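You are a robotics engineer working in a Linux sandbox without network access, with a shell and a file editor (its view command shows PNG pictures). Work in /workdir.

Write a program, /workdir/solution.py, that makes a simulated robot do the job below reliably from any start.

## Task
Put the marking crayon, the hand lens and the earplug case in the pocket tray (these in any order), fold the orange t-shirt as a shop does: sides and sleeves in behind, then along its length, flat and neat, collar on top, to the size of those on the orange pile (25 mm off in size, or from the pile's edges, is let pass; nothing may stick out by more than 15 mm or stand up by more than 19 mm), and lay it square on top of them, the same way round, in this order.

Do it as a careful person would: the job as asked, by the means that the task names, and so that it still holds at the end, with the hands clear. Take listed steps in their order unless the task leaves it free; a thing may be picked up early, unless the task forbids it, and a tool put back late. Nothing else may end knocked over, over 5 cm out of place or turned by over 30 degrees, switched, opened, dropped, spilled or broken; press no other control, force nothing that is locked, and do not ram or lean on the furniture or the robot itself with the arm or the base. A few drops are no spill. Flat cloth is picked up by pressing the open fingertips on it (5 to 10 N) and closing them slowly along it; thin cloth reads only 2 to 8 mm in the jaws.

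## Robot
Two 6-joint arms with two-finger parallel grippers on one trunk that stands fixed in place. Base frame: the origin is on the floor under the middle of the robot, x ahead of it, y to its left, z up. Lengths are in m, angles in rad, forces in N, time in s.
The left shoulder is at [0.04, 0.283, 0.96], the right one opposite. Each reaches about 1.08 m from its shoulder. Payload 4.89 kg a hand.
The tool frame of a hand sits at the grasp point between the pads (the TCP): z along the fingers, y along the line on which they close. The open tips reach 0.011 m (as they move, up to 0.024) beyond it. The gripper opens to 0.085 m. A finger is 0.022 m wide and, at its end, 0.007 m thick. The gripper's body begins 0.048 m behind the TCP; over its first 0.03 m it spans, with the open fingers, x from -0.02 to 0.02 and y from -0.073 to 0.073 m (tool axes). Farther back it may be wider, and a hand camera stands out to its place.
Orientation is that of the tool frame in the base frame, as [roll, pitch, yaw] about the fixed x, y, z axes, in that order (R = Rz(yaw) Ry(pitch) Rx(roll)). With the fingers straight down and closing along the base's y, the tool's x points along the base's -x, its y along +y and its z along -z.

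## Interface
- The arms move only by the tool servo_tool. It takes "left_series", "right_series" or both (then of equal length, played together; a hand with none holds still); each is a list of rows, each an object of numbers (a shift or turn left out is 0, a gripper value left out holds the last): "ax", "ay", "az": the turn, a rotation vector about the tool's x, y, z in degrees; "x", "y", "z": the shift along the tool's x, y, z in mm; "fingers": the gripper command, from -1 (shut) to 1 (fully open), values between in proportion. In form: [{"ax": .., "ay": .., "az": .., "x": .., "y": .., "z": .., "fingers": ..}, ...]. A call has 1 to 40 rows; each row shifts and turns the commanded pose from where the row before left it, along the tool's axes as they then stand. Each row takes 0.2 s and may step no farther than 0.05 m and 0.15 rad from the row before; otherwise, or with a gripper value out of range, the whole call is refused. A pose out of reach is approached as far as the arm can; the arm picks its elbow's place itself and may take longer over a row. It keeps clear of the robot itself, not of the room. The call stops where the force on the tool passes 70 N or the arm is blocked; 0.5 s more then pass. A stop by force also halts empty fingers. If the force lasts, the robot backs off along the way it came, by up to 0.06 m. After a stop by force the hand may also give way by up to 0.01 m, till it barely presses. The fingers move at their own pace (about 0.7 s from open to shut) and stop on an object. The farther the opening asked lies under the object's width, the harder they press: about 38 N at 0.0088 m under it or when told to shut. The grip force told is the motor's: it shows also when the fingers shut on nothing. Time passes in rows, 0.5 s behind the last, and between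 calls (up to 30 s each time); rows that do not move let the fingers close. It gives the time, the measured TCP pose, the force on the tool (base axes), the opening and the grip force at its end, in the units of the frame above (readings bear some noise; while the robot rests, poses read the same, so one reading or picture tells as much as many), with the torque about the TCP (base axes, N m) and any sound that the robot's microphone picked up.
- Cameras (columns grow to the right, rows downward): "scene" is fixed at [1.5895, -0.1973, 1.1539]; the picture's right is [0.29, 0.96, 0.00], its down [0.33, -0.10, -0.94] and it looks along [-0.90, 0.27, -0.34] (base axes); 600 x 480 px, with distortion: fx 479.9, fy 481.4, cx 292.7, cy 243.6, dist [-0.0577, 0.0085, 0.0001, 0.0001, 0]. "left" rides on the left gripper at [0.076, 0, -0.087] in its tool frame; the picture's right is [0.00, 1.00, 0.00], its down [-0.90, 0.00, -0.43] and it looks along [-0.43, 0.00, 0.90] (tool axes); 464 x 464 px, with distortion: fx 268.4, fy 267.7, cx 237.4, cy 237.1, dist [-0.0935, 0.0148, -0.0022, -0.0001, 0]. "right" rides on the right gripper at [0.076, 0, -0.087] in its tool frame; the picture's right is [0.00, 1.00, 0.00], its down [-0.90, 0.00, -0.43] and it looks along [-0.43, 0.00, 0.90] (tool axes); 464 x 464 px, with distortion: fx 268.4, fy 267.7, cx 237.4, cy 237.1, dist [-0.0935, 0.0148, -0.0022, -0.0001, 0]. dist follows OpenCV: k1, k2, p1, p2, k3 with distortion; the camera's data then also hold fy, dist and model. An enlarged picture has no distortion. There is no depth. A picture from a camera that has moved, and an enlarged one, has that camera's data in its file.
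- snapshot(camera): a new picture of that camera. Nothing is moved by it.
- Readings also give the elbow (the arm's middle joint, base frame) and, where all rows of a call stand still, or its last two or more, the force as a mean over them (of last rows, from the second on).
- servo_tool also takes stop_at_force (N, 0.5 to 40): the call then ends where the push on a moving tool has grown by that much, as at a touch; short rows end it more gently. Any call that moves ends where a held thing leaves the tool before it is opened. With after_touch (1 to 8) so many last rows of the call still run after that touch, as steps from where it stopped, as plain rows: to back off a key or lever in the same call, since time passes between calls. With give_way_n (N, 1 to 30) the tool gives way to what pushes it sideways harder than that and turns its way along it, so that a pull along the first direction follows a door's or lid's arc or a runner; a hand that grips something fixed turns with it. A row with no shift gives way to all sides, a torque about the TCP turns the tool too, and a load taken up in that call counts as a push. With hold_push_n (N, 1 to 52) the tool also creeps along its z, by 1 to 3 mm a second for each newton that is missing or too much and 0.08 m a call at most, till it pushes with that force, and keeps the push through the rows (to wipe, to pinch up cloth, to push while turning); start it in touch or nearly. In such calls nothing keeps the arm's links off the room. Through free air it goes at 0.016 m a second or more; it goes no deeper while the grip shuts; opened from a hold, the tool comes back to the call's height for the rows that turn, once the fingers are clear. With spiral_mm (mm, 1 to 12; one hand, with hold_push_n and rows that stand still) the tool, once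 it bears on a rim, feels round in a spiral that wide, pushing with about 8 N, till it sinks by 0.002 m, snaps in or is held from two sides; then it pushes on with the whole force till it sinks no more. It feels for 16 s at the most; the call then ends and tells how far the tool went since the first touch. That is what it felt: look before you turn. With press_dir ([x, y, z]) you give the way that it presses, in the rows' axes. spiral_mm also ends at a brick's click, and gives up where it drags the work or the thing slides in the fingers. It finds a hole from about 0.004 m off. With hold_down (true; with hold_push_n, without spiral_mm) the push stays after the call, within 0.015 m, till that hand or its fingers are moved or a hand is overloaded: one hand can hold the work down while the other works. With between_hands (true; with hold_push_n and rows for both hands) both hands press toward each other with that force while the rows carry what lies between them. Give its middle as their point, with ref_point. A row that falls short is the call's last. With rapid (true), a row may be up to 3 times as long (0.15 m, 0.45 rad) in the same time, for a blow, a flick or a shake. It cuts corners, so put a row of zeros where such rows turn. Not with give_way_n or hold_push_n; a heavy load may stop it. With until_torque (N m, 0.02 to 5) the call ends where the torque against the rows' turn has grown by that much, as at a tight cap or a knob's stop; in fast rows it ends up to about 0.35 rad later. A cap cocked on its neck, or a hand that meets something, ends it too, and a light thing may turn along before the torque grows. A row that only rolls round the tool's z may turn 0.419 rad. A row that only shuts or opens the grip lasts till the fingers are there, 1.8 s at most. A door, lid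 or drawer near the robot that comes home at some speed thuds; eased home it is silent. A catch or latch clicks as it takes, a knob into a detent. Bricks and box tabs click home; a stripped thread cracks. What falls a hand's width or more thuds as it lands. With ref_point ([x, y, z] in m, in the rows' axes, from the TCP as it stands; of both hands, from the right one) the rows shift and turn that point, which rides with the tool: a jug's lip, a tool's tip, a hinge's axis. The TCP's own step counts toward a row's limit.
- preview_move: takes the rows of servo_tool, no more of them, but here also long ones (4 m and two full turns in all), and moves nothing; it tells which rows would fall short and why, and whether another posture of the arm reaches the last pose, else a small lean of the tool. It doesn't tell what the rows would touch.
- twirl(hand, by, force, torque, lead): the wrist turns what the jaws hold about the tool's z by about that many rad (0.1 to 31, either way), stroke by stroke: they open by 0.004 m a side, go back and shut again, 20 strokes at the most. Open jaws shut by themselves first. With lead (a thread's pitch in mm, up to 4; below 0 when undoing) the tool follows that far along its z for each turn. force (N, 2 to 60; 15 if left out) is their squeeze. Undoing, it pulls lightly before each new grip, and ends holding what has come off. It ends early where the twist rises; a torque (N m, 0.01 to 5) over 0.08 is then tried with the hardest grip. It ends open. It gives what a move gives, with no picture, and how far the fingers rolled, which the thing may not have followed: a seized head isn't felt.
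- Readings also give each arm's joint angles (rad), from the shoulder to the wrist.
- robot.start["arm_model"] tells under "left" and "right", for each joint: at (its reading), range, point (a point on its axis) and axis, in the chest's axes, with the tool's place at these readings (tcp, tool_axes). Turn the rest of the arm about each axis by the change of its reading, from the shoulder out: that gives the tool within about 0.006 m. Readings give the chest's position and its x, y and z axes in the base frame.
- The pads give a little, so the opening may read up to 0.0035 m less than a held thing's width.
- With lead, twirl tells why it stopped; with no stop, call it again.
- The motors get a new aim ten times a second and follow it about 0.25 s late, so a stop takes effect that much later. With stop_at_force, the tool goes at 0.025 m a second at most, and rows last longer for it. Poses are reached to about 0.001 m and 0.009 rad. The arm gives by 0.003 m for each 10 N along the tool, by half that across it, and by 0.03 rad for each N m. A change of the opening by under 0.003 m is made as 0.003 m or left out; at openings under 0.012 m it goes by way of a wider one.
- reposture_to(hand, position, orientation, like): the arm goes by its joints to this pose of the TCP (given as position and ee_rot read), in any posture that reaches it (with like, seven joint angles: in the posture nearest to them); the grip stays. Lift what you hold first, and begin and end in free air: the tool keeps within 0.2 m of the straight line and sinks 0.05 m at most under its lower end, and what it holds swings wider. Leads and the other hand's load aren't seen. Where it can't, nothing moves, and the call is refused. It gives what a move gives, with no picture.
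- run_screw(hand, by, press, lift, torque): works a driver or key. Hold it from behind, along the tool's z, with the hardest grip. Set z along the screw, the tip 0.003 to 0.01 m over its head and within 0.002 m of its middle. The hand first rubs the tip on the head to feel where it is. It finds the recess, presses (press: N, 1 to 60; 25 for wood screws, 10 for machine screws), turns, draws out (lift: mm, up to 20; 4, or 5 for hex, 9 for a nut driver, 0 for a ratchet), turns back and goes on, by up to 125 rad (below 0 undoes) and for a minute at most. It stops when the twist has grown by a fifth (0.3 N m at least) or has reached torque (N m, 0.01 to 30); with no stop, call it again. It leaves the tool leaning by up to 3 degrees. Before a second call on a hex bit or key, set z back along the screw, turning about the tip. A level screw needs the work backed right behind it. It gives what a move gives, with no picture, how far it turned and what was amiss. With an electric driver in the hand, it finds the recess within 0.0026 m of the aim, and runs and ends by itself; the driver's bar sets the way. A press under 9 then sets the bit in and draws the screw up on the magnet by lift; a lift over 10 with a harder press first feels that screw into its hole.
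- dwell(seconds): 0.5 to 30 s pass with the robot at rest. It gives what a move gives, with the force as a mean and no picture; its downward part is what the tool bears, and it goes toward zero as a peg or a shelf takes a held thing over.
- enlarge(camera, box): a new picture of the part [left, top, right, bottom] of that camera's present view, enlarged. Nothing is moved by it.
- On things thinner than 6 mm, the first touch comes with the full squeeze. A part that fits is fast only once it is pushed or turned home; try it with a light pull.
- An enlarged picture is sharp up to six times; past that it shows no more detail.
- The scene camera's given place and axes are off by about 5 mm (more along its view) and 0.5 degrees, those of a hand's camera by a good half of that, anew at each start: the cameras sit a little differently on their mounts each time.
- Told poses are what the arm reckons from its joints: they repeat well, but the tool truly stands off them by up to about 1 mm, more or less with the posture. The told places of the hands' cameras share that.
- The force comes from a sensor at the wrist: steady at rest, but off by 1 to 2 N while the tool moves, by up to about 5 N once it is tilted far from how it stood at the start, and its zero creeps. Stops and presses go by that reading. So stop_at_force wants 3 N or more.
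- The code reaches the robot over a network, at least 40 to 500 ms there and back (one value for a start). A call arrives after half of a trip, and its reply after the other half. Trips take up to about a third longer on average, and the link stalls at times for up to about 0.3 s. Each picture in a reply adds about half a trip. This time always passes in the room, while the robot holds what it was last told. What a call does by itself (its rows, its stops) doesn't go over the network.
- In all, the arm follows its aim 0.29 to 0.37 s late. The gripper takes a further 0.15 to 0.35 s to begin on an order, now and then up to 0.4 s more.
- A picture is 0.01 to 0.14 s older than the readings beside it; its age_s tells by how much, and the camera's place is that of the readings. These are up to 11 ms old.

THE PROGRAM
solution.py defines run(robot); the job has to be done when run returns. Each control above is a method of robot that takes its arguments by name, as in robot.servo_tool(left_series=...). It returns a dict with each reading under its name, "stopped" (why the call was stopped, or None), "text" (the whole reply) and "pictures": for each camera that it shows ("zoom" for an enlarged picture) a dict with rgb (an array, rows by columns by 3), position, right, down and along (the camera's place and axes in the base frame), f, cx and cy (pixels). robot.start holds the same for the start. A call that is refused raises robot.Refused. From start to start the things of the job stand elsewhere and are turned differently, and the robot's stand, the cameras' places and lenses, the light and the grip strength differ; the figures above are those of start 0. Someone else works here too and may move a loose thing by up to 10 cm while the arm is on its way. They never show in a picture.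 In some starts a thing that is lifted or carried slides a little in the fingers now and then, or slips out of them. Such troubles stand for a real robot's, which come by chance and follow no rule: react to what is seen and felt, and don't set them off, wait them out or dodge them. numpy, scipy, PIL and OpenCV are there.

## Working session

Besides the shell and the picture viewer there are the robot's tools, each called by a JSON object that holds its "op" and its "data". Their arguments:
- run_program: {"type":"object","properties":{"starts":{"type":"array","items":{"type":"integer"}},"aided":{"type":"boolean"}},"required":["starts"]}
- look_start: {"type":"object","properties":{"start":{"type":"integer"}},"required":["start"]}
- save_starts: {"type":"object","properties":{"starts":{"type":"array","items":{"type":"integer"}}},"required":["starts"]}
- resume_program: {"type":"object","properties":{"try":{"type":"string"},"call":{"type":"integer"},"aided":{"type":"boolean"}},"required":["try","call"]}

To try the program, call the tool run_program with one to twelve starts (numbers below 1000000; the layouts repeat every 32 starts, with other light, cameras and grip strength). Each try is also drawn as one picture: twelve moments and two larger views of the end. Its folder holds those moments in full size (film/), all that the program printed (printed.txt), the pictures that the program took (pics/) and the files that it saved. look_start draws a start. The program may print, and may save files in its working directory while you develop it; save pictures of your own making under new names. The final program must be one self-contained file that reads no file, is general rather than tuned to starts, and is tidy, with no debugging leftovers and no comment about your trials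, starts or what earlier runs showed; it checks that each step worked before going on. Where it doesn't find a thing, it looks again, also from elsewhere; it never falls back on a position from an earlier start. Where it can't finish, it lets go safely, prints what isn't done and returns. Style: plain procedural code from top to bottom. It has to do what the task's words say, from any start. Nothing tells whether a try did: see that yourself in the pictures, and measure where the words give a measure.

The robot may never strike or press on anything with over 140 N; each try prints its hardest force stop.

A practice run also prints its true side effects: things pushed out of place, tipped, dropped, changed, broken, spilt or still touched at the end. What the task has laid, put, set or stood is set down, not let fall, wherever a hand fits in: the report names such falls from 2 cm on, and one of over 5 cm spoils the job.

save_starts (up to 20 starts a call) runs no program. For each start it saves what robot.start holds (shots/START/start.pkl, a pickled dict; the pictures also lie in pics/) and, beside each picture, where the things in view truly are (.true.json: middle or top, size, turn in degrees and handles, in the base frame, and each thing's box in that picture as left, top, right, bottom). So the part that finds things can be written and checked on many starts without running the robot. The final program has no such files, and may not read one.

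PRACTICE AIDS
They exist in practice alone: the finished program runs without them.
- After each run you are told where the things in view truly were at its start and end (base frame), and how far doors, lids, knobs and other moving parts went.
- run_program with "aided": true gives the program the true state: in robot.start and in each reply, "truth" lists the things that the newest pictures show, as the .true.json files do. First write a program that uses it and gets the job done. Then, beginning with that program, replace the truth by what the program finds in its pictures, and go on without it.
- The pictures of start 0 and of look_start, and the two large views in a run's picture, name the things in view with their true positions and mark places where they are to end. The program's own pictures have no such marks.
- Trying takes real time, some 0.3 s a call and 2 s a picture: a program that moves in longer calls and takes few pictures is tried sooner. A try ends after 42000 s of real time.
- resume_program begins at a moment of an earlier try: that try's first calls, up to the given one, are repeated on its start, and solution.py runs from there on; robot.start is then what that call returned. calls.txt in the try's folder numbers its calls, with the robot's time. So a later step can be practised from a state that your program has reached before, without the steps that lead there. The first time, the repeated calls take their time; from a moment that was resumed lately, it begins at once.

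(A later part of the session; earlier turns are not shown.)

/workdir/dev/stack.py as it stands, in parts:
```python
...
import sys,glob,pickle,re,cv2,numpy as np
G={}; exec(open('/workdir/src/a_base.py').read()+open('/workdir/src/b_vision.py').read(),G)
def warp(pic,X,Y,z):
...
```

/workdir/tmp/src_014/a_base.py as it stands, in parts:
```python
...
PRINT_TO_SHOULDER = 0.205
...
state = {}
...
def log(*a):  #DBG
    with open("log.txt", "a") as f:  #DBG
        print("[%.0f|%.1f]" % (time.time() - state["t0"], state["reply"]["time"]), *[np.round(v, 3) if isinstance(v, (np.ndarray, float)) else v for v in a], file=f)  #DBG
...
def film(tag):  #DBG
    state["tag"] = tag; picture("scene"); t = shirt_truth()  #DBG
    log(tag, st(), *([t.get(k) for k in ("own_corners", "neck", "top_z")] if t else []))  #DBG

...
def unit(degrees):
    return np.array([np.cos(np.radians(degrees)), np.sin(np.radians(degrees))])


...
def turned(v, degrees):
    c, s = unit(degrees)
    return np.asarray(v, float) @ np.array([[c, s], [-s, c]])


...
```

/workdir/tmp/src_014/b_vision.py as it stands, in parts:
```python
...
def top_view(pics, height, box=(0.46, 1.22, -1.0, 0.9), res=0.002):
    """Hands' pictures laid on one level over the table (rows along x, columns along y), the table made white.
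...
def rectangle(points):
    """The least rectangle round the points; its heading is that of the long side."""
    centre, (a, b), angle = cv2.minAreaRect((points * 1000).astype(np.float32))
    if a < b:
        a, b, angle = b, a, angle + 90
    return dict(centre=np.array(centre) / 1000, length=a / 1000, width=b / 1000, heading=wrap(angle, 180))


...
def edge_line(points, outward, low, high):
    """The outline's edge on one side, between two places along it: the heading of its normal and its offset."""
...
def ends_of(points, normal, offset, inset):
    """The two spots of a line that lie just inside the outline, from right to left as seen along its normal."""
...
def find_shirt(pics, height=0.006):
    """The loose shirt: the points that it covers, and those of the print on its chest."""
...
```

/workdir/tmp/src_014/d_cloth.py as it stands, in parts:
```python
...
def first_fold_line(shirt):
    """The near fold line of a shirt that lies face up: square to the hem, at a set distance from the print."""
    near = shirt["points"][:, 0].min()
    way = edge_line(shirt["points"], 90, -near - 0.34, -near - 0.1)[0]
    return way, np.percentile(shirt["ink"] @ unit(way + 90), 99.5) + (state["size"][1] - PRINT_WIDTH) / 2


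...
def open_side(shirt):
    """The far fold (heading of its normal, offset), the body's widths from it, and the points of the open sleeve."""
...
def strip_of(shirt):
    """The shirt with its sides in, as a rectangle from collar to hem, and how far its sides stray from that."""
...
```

View /workdir/tmp/a.png

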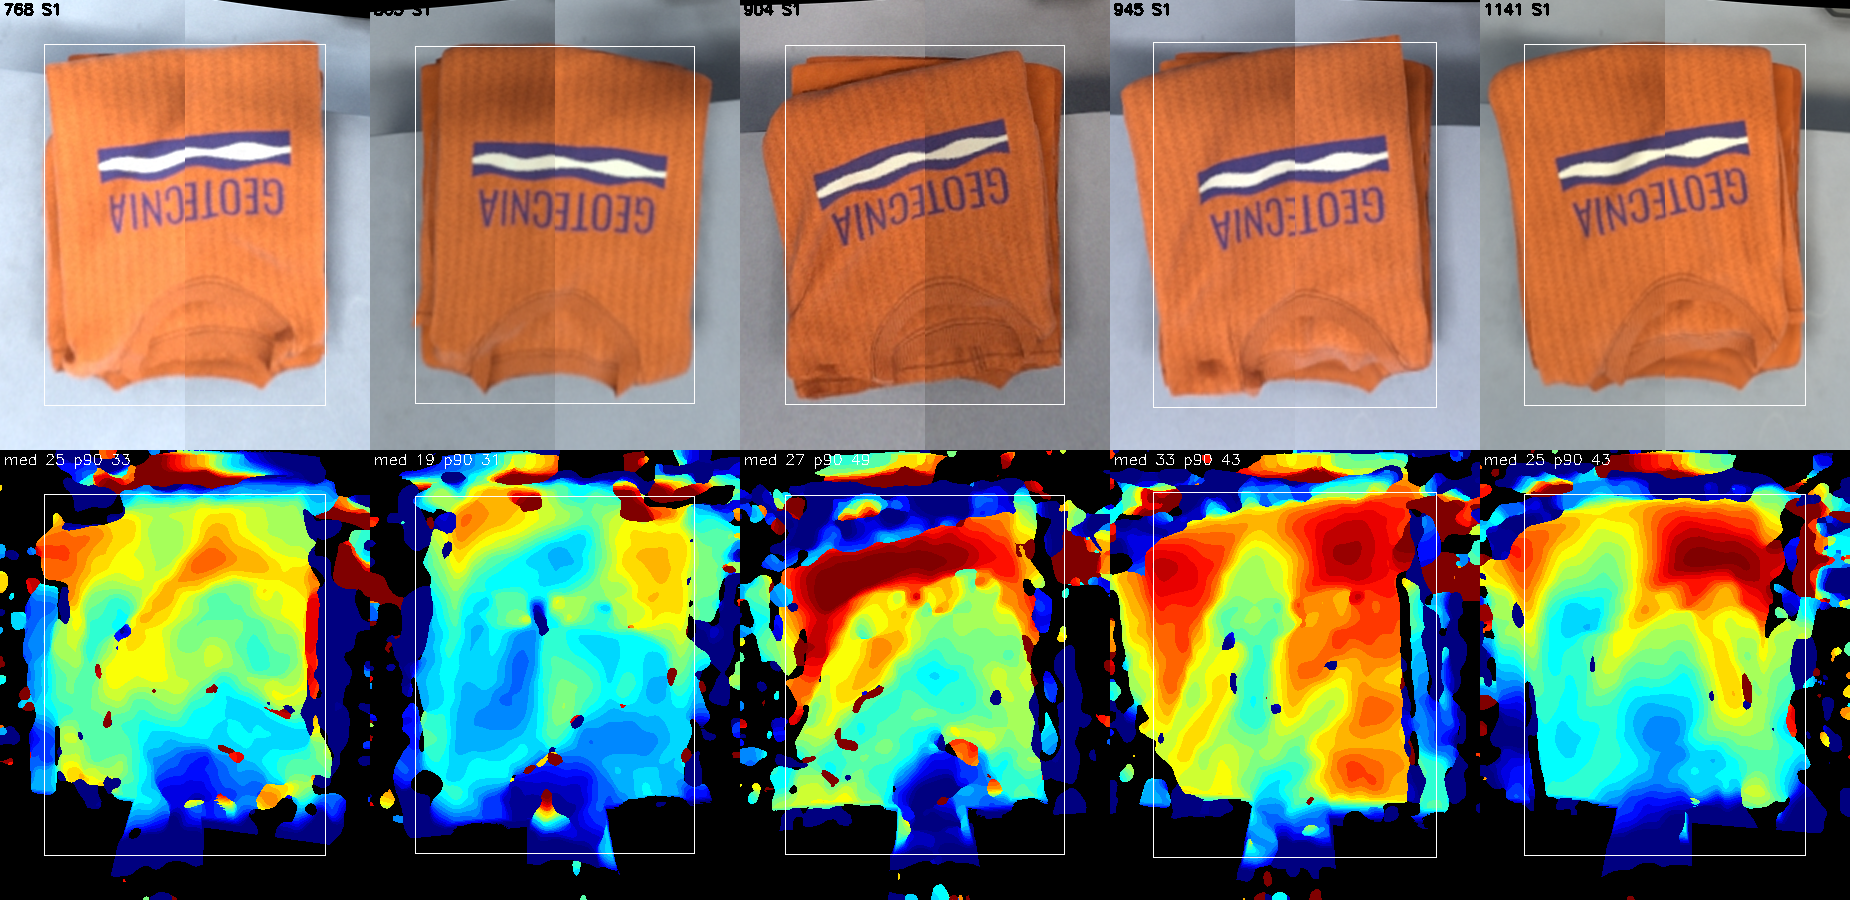

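```bash
cd /workdir; python3 - <<'E'
import json,glob,pickle
n=0
for f in sorted(glob.glob('shots/*/pics/*.true.json')):
    T=json.load(open(f)); T=T if isinstance(T,list) else T.get('things',T)
    for t in T:
        if 'folded' in t['name'] and n<5: print(f[:10],t); n+=1
for s in (768,945):
  for tag in ('C','D','F'):
    f=sorted(glob.glob(f'runs/014_start{s}/p*_{tag}_scene.pkl'))[-1]
    for t in pickle.load(open(f,'rb'))[1]:
        if 'shirt' in t['name']: print(s,tag,{k:v for k,v in t.items() if k not in('own_corners',)})
E
python3 -c "
import cv2; a=cv2.imread('/workdir/runs/014_start768/film.png'); print(a.shape); cv2.imwrite('/workdir/tmp/b.png',a[-(a.shape[1]*2//5):])"
```

```text
shots/10/p {'name': 'folded orange t-shirt', 'centre': [0.823, -0.528, 0.769], 'size': [0.286, 0.372, 0.02], 'yaw': -87.0, 'tilt': 0, 'foot_top_z': [0.76, 0.779]}
shots/10/p {'name': 'folded orange t-shirt', 'centre': [0.827, -0.522, 0.749], 'size': [0.286, 0.372, 0.02], 'yaw': -90.0, 'tilt': 0, 'foot_top_z': [0.736, 0.762]}
shots/10/p {'name': 'folded orange t-shirt', 'centre': [0.823, -0.528, 0.769], 'size': [0.286, 0.372, 0.02], 'yaw': -87.0, 'tilt': 0, 'foot_top_z': [0.76, 0.779], 'box': [-15, 190, 155, 379]}
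shots/10/p {'name': 'folded orange t-shirt', 'centre': [0.827, -0.522, 0.749], 'size': [0.286, 0.372, 0.02], 'yaw': -90.0, 'tilt': 0, 'foot_top_z': [0.736, 0.762], 'box': [-15, 181, 157, 362]}
shots/10/p {'name': 'folded orange t-shirt', 'centre': [0.823, -0.528, 0.769], 'size': [0.286, 0.372, 0.02], 'yaw': -87.0, 'tilt': 0, 'foot_top_z': [0.76, 0.779], 'box': [-14, 351, 289, 494]}
768 C {'name': 'orange t-shirt', 'centre': [0.745, -0.04, 0.747], 'corners': [[0.62, -0.331, 0.75], [0.872, -0.326, 0.746], [0.877, 0.317, 0.754], [0.613, 0.319, 0.747]], 'top_z': 0.773, 'lies_open': 0.51, 'neck': [0.75, -0.341, 0.742]}
768 D {'name': 'orange t-shirt', 'centre': [0.744, 0.05, 0.752], 'corners': [[0.619, -0.119, 0.75], [0.894, -0.089, 0.775], [0.872, 0.205, 0.751], [0.603, 0.195, 0.756]], 'top_z': 0.788, 'lies_open': 0.28, 'neck': [0.749, -0.128, 0.742]}
768 F {'name': 'orange t-shirt', 'centre': [0.816, -0.548, 0.791], 'corners': [[0.698, -0.702, 0.799], [1.007, -0.661, 0.787], [0.954, -0.387, 0.787], [0.643, -0.436, 0.791]], 'top_z': 0.817, 'lies_open': 0.27, 'neck': [0.97, -0.507, 0.786]}
945 C {'name': 'orange t-shirt', 'centre': [0.787, -0.152, 0.746], 'corners': [[0.66, -0.451, 0.752], [0.934, -0.43, 0.754], [0.931, 0.208, 0.742], [0.663, 0.214, 0.743]], 'top_z': 0.77, 'lies_open': 0.53, 'neck': [0.776, -0.45, 0.742]}
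945 D {'name': 'orange t-shirt', 'centre': [0.783, 0.05, 0.752], 'corners': [[0.658, -0.125, 0.752], [0.931, -0.108, 0.753], [0.91, 0.199, 0.75], [0.647, 0.204, 0.754]], 'top_z': 0.792, 'lies_open': 0.28, 'neck': [0.775, -0.128, 0.742]}
945 F {'name': 'orange t-shirt', 'centre': [0.888, -0.684, 0.793], 'corners': [[0.786, -0.845, 0.797], [1.071, -0.789, 0.783], [1.02, -0.529, 0.793], [0.713, -0.586, 0.807]], 'top_z': 0.821, 'lies_open': 0.26, 'neck': [1.041, -0.634, 0.781]}
(1000, 1280, 3)
```

View /workdir/tmp/b.png

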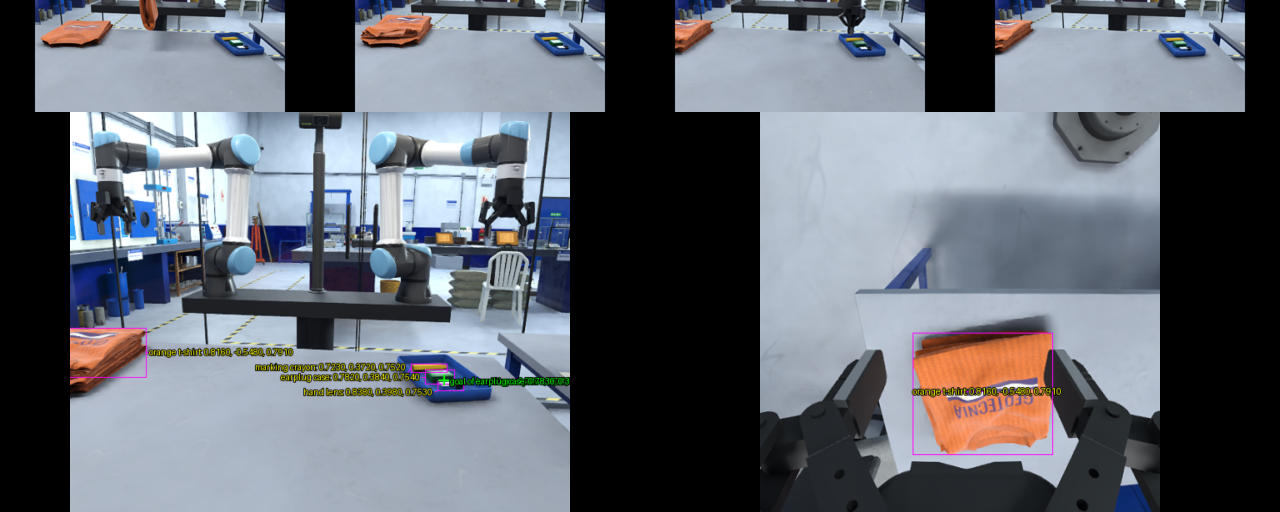

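```bash
cd /workdir; python3 dev/stack.py 014 tmp/a.png 768,865,904,945,1141 S2; python3 -c "
import cv2; a=cv2.imread('/workdir/tmp/a.png'); cv2.imwrite('/workdir/tmp/a.png',a[450:])"; grep -h "\] pat" runs/014_start{768,1141,904}/log.txt | cut -d'|' -f3; python3 dev/sheet.py 014 tmp/s1.png Dlift,Dlaid,Elift,Ehang,Elaid 768,904,1141 250
```

```text
 r [ 0.557 -0.286  0.806] F[0.1, -0.8, 5.3] g60.8/0
 r [ 0.579 -0.455  0.808] F[-0.9, -1.0, 5.0] g60.8/2
 r [ 0.836 -0.421  0.803] F[-0.8, -1.4, 5.1] g60.8/1
 r [ 0.815 -0.252  0.806] F[0.0, 0.8, 7.8] g54.8/0
 r [ 0.528 -0.341  0.813] F[0.2, -0.4, 1.6] g59.9/0
 r [ 0.542 -0.511  0.808] F[0.2, -0.5, 2.3] g59.9/0
 r [ 0.801 -0.49   0.809] F[0.2, -1.1, 3.4] g60.3/1
 r [ 0.787 -0.32   0.806] F[0.2, -0.6, 1.9] g59.9/0
 r [ 0.537 -0.244  0.807] F[-0.6, -0.9, 5.6] g60.7/2
 r [ 0.529 -0.413  0.805] F[-0.1, 0.0, 1.2] g60.5/0
 r [ 0.789 -0.428  0.807] F[-1.0, 0.2, 6.4] g60.7/2
 r [ 0.798 -0.259  0.804] F[-1.1, 0.5, 8.2] g60.7/3
```

View /workdir/tmp/a.png

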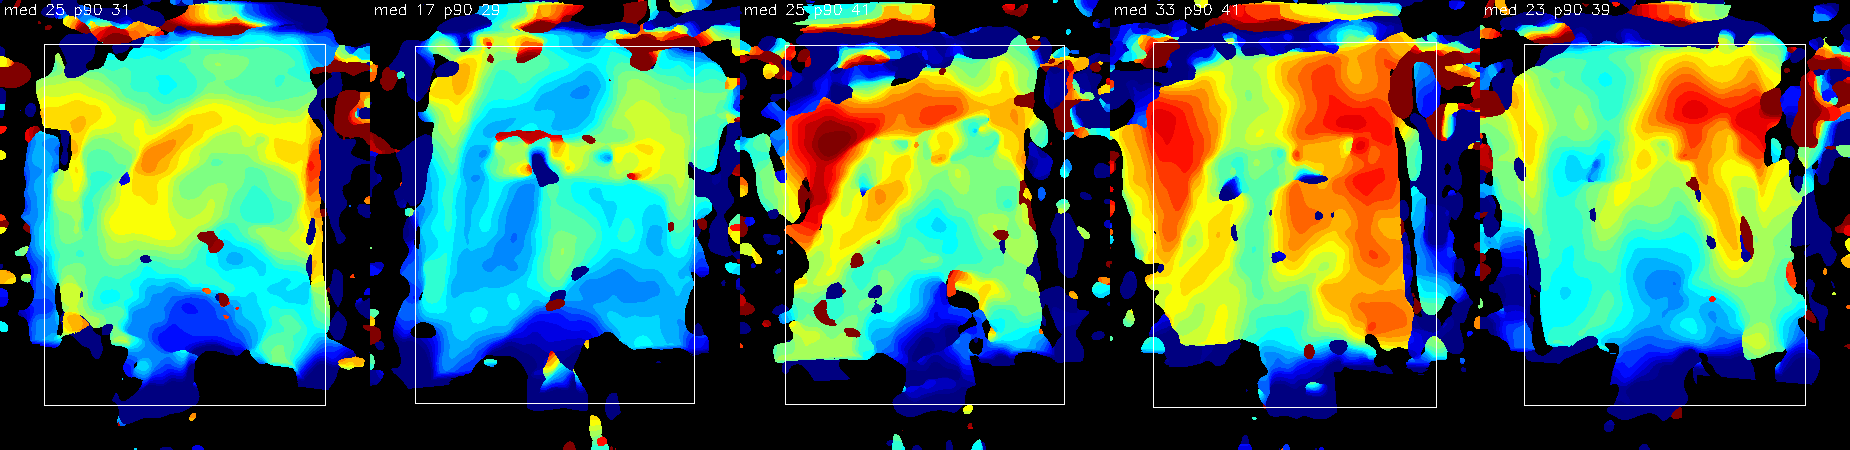

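View /workdir/tmp/s1.png

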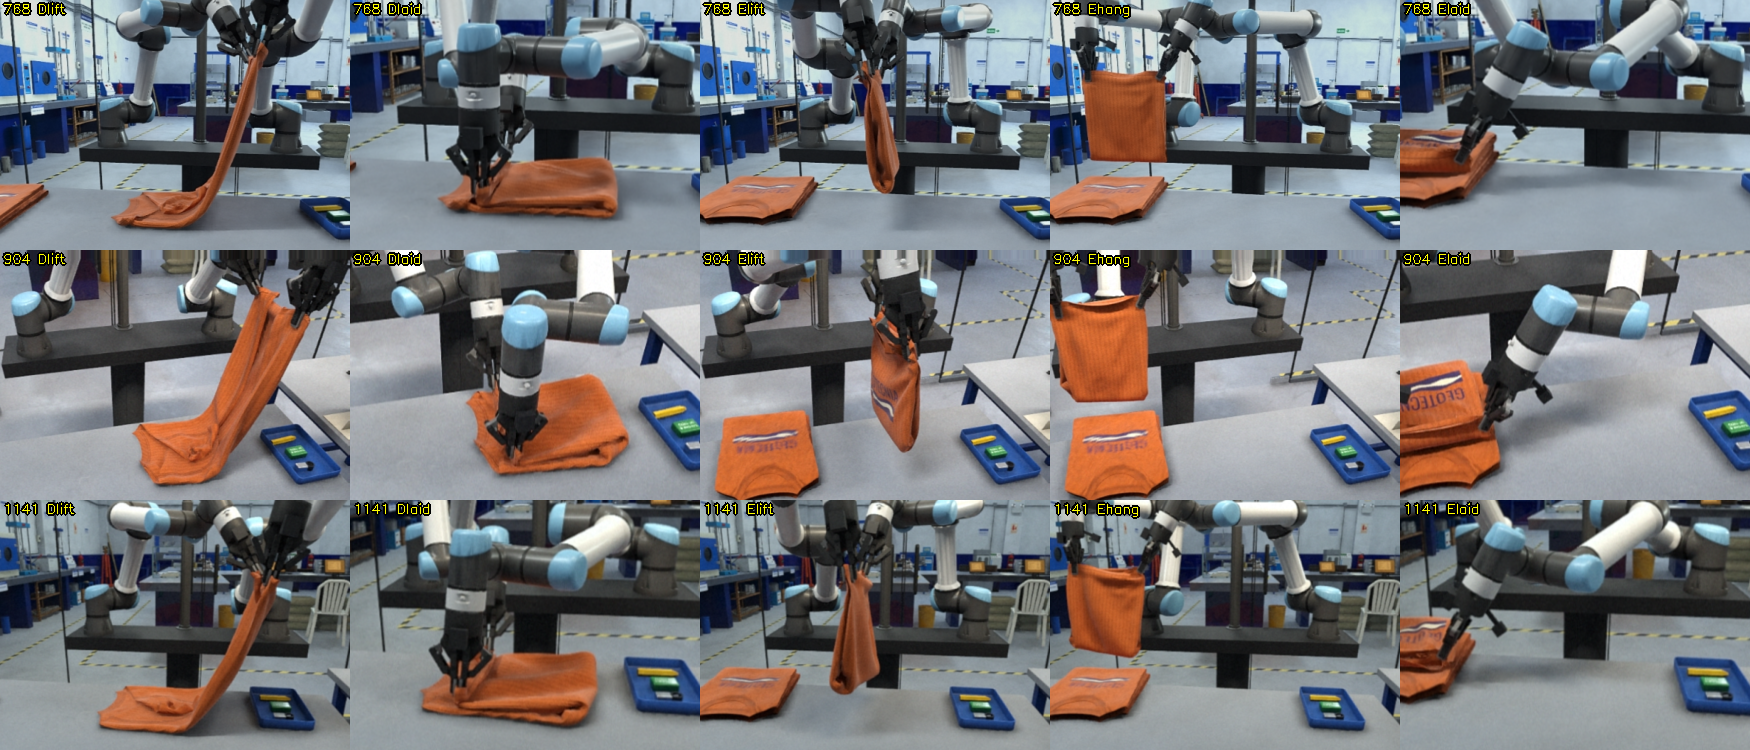

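```bash
cd /workdir; ls runs/014_start{803,838,865,1085}/*.png | sed 's/runs.014_start//' | tr '\n' ' '; grep -hE "face up|one side|STEP|taut|\] pinch" runs/014_start{803,838,865,1085}/log.txt | sed -E 's/\[[0-9|.]+\] //; s/, -?0.0, -?0.0//g' | cut -c1-120 | awk '/^taut/{printf " t%s/%s",$2,$3;next}{printf "\n%s",$0}' | grep -v "^STEP [2-4]" | head -70; python3 dev/sheet.py 014 tmp/s1.png A,B,Ar,Arr 803,838,865,1085 270
```

```text
1085/A.png 1085/Ar.png 1085/B.png 1085/Bfree.png 1085/F.png 1085/H.png 1085/film.png 803/A.png 803/Ar.png 803/Arr.png 803/B.png 803/Bfree.png 803/F.png 803/H.png 803/film.png 838/A.png 838/Ar.png 838/Arr.png 838/B.png 838/Bfree.png 838/F.png 838/H.png 838/film.png 865/A.png 865/Ar.png 865/B.png 865/Bfree.png 865/Br.png 865/C.png 865/D.png 865/E.png 865/F.png 865/H.png 865/P.png 865/film.png 
STEP 0 area 0.098
pinch {'left': [0.858, 0.069, 0.766, -93.898], 'right': [0.735, -0.331, 0.782, 86.102]} t0.53/3.6
face up? 0.227 98.13 [0.104 0.112 0.115]
STEP 1 area 0.227
pinch {'right': [0.707, -0.256, 0.768, 98.13]}
pinch {'left': [0.67, 0.009, 0.768, -81.87], 'right': [0.722, -0.357, 0.768, 98.13]} t0.386/0.05 t0.458/0.4 t0.505/0.6 t0.537/0.9 t0.558/0.45 t0.572/1.35
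one side? True [0.246 0.256 0.286 0.378] 1041
STEP 0 area 0.175
pinch {'left': [0.836, 0.124, 0.769, -90.0], 'right': [0.933, -0.369, 0.769, 90.0]} t0.503/0.55 t0.545/2.2
STEP 0 area 0.132
pinch {'left': [0.698, 0.13, 0.769, -90.0], 'right': [0.845, -0.347, 0.769, 90.0]} t0.5/0.25 t0.543/0.9 t0.572/1.35
face up? 0.195 116.565 [0.11  0.163 0.16 ]
STEP 0 area 0.195
STEP 0 area 0.098
pinch {'left': [0.927, 0.269, 0.766, -86.056], 'right': [0.858, -0.143, 0.788, 93.944]} t0.53/2.7
face up? 0.223 97.253 [0.114 0.122 0.123]
STEP 1 area 0.223
pinch {'right': [0.761, -0.244, 0.768, 97.253]}
pinch {'left': [0.716, 0.106, 0.768, -82.747], 'right': [0.764, -0.269, 0.768, 97.253]} t0.394/0.35 t0.463/0.55 t0.508/0.05 t0.539/0.9 t0.559/0.95 t0.573/1.3
one side? True [0.317 0.313 0.301 0.293] 1103
STEP 0 area 0.196
pinch {'left': [0.8, 0.204, 0.769, -90.0], 'right': [0.741, -0.309, 0.769, 90.0]} t0.517/-0.1 t0.555/1.75
face up? 0.26 78.153 [0.054 0.029 0.012]
STEP 0 area 0.26
pinch {'left': [0.638, 0.292, 0.769, -90.0], 'right': [0.635, -0.327, 0.769, 90.0]} t0.62/0.4 t0.632/0.85 t0.644/1.1 t0.656/1.35
STEP 0 area 0.24
STEP 0 area 0.096
pinch {'left': [0.853, 0.306, 0.766, -89.965], 'right': [0.768, -0.093, 0.782, 90.035]} t0.53/-0.0 t0.563/1.05 t0.586/2.9
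face up? 0.206 102.529 [0.099 0.095 0.087]
STEP 1 area 0.206
pinch {'right': [0.745, -0.179, 0.768, 102.529]}
pinch {'left': [0.687, 0.081, 0.768, -77.471], 'right': [0.759, -0.242, 0.768, 102.529]} t0.347/-0.25 t0.432/-0.15 t0.488/-0.15 t0.525/0.35 t0.55/0.4 t0.567/0.35 t0.579/0.3 t0.591/0.65 t0.603/1.85
one side? True [0.294 0.282 0.258 0.254] 513
STEP 0 area 0.171
pinch {'left': [0.814, 0.27, 0.769, -90.0], 'right': [0.841, -0.235, 0.769, 90.0]} t0.506/-0.2 t0.548/1.85
face up? 0.273 86.186 [0.073 0.067 0.06 ]
STEP 1 area 0.273
pinch {'left': [0.639, 0.313, 0.768, -93.814], 'right': [0.6, -0.28, 0.768, 86.186]} t0.609/0.3 t0.621/0.75 t0.633/1.85
one side? True [0.368 0.37  0.37  0.37 ] 3718
pinch {'left': [0.749, 0.294, 0.77, -90.0], 'right': [0.662, -0.154, 0.77, 90.0]}
pinch {'left': [0.851, 0.314, 0.767, 1.199], 'right': [0.625, 0.304, 0.77, 1.199, 29.993, 0.628]}
pinch {'left': [0.628, -0.109, 0.767, 3.114, 29.684, 6.623], 'right': [0.864, -0.1, 0.763, 3.114, -0.272, 4.993]}
FAIL the shirt does not lie square and face up on the pile l [0.501 0.6   1.079] F[0.6, 0.3, 0.1] g85.1/0 | r [ 0.561 -0
STEP 0 area 0.098
pinch {'left': [0.889, 0.259, 0.766, -88.925], 'right': [0.81, -0.149, 0.782, 91.075]} t0.53/0.8 t0.563/1.35
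face up? 0.214 103.496 [0.098 0.097 0.093]
STEP 1 area 0.214
pinch {'right': [0.736, -0.191, 0.768, 103.496]}
pinch {'left': [0.668, 0.093, 0.768, -76.504], 'right': [0.75, -0.25, 0.768, 103.496]} t0.369/0.25 t0.446/0.4 t0.497/0.15 t0.532/0.85 t0.554/0.7 t0.57/0.9 t0.582/0.7 t0.594/0.95 t0.606/1.2
one side? True [0.32  0.309 0.301 0.29 ] 602
STEP 0 area 0.196
pinch {'left': [0.786, 0.248, 0.769, -90.0], 'right': [0.751, -0.265, 0.769, 90.0]} t0.515/-0.15 t0.553/1.6
face up? 0.258 79.719 [0.039 0.027 0.01 ]
STEP 0 area 0.258
```

View /workdir/tmp/s1.png

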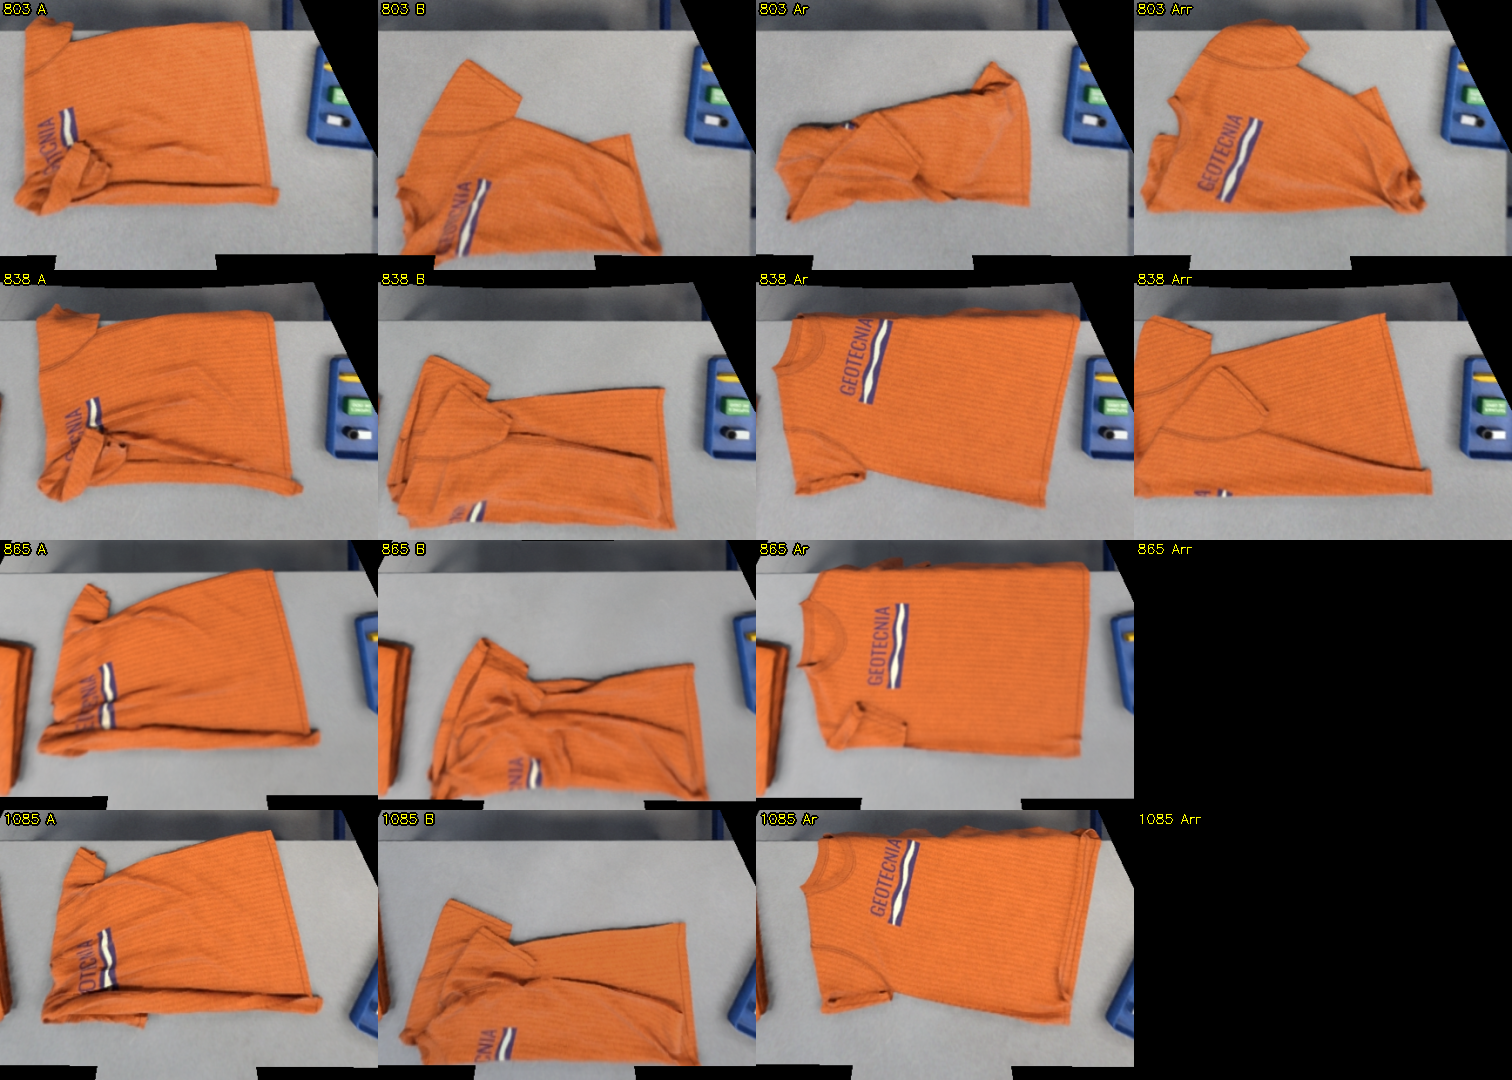

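```bash
cd /workdir; cat > tmp/t10.py <<'E'
import sys,glob,pickle,re,os,numpy as np,cv2
os.chdir('/workdir/tmp'); open('log.txt','w')
G={}; exec(''.join(open(f'/workdir/src/{f}.py').read() for f in('a_base','b_vision','c_items','d_cloth')),G); G['log']=lambda *a:None
globals().update(G)
state.update(size=(.362,.28),pile=dict(centre=np.array([.9,-2]),heading=0,length=.3,width=.3),tag='x')
run=sys.argv[1]
def shirt(s,tag,h=.006):
    f=[f for f in sorted(glob.glob(f'/workdir/runs/{run}_start{s}/p*_{tag}_*.pkl')) if 'scene' not in f][-1]
    pic,tr=pickle.load(open(f,'rb'))
    v=top_view([pic],h); L=open(f'/workdir/runs/{run}_start{s}/log.txt').read()
    sh=find_shirt([pic],h); return sh
for a in sys.argv[2:]:
    s,A,B=(a.split(':')+['A','B'])[:3]
    sh=shirt(s,A); P=sh['points']; way,off=first_fold_line(sh); r=rectangle(sh['ink'])
    hem=P[:,1].max(); near=edge_line(P,180,-hem+.06,-hem+.36)[0]-180; far=edge_line(P,0,hem-.4,hem-.06)[0]
    al,ac=turned(P,-way).T; fl=[round(ac[np.abs(al.max()-b-al)<.02].max()-off,3) for b in(.05,.15,.25,.35)]
    tuck=PRINT_TO_SHOULDER-np.percentile(sh['ink']@unit(way),99)+ends_of(P,way+90,off,0)[1]@unit(way)
    print(s,'A hem %.1f ink %.1f len %.3f near %.1f far %.1f'%(way-90,r['heading'],r['length'],near,far),'flaps',np.round(fl,3),'tuck %.3f area %.3f'%(tuck,sh['area']))
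    sh=shirt(s,B); P=sh['points']; w,f,wd,sl=open_side(sh); hem=P[:,1].max()
    print('     B far %.1f near %.1f hem %.1f'%(w,edge_line(P,180,-hem+.05,-hem+.36)[0]-180,edge_line(P,90,-f+.1,-f+.34)[0]-90),np.round(wd,3),end='')
    sh=shirt(s,'C'); st_=strip_of(sh); P=sh['points']; c=st_['centre']; al,ac=turned(P-c,-st_['heading']).T
    print('  C %.1f hem prof'%(st_['heading']-90),[int(1000*(al[np.abs(ac-k)<.008].max()-st_['length']/2)) for k in(.12,.09,.06,0,-.06,-.09,-.12)],'top',[int(1000*(al[np.abs(ac-k)<.008].min()+st_['length']/2)) for k in(.12,.09,.06,0,-.06,-.09,-.12)])
E
python3 tmp/t10.py 014 768 865:Ar:Br 904 945 1098 1141 1006 1052
```

```text
768 A hem 0.0 ink -0.9 len 0.156 near 0.5 far 0.0 flaps [0.089 0.087 0.091 0.085] tuck 0.007 area 0.264
     B far 0.0 near -1.7 hem 0.0 [0.378 0.382 0.386 0.386]  C 0.0 hem prof [0, -4, -4, -6, -6, -2, 2] top [26, 10, 2, 22, 8, 4, 26]
865 A hem -3.8 ink -6.8 len 0.194 near 0.0 far -3.4 flaps [0.078 0.068 0.06  0.052] tuck -0.009 area 0.273
     B far 0.0 near 0.0 hem 0.8 [0.368 0.37  0.37  0.37 ]  C 1.2 hem prof [4, 1, 3, -1, 2, 10, 9] top [29, 14, 0, 14, 7, 0, 14]
904 A hem 7.6 ink 1.8 len 0.150 near 3.8 far 0.0 flaps [0.108 0.119 0.121 0.112] tuck 0.019 area 0.252
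     B far 0.0 near -3.1 hem -3.4 [0.37  0.376 0.38  0.384]  C 0.7 hem prof [12, 8, 16, -2, -8, -11, -9] top [13, 13, 23, 22, 1, 25, 39]
945 A hem 1.0 ink 0.0 len 0.190 near 1.9 far -4.9 flaps [0.079 0.076 0.078 0.073] tuck 0.006 area 0.279
     B far -0.7 near -1.2 hem 0.0 [0.405 0.407 0.407 0.408]  C 0.2 hem prof [0, -5, -5, -8, -6, -6, -2] top [14, 0, 17, 27, 1, 19, 33]
1098 A hem 6.0 ink -3.2 len 0.157 near 1.9 far -9.3 flaps [0.108 0.115 0.122 0.114] tuck 0.023 area 0.242
     B far 1.3 near -4.2 hem -3.8 [0.349 0.361 0.37  0.377]  C -0.2 hem prof [13, 17, 11, -1, -7, -11, -9] top [23, 19, 33, 25, 2, 20, 34]
1141 A hem 0.0 ink -1.4 len 0.182 near 1.9 far 1.6 flaps [0.097 0.091 0.091 0.085] tuck -0.001 area 0.264
     B far 0.0 near -4.8 hem -5.4 [0.359 0.369 0.377 0.383]  C 0.2 hem prof [22, 18, 30, -2, -8, -8, -2] top [22, 10, 24, 22, 1, 17, 25]
1006 A hem 2.9 ink 0.0 len 0.078 near 1.9 far 1.4 flaps [0.128 0.13  0.134 0.119] tuck 0.071 area 0.234
     B far 1.4 near 0.8 hem 0.0 [0.318 0.322 0.322 0.321]  C 0.3 hem prof [8, 2, 0, -1, 0, 0, 0] top [60, 42, 26, 3, 35, 29, 13]
1052 A hem 8.5 ink 4.3 len 0.155 near 3.8 far 2.9 flaps [0.109 0.12  0.121 0.111] tuck 0.039 area 0.249
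     B far 1.1 near 0.0 hem 0.0 [0.362 0.366 0.368 0.367]  C 0.7 hem prof [-2, -5, -5, -10, -11, -11, -9] top [26, 18, 13, 14, 14, 1, 5]
```

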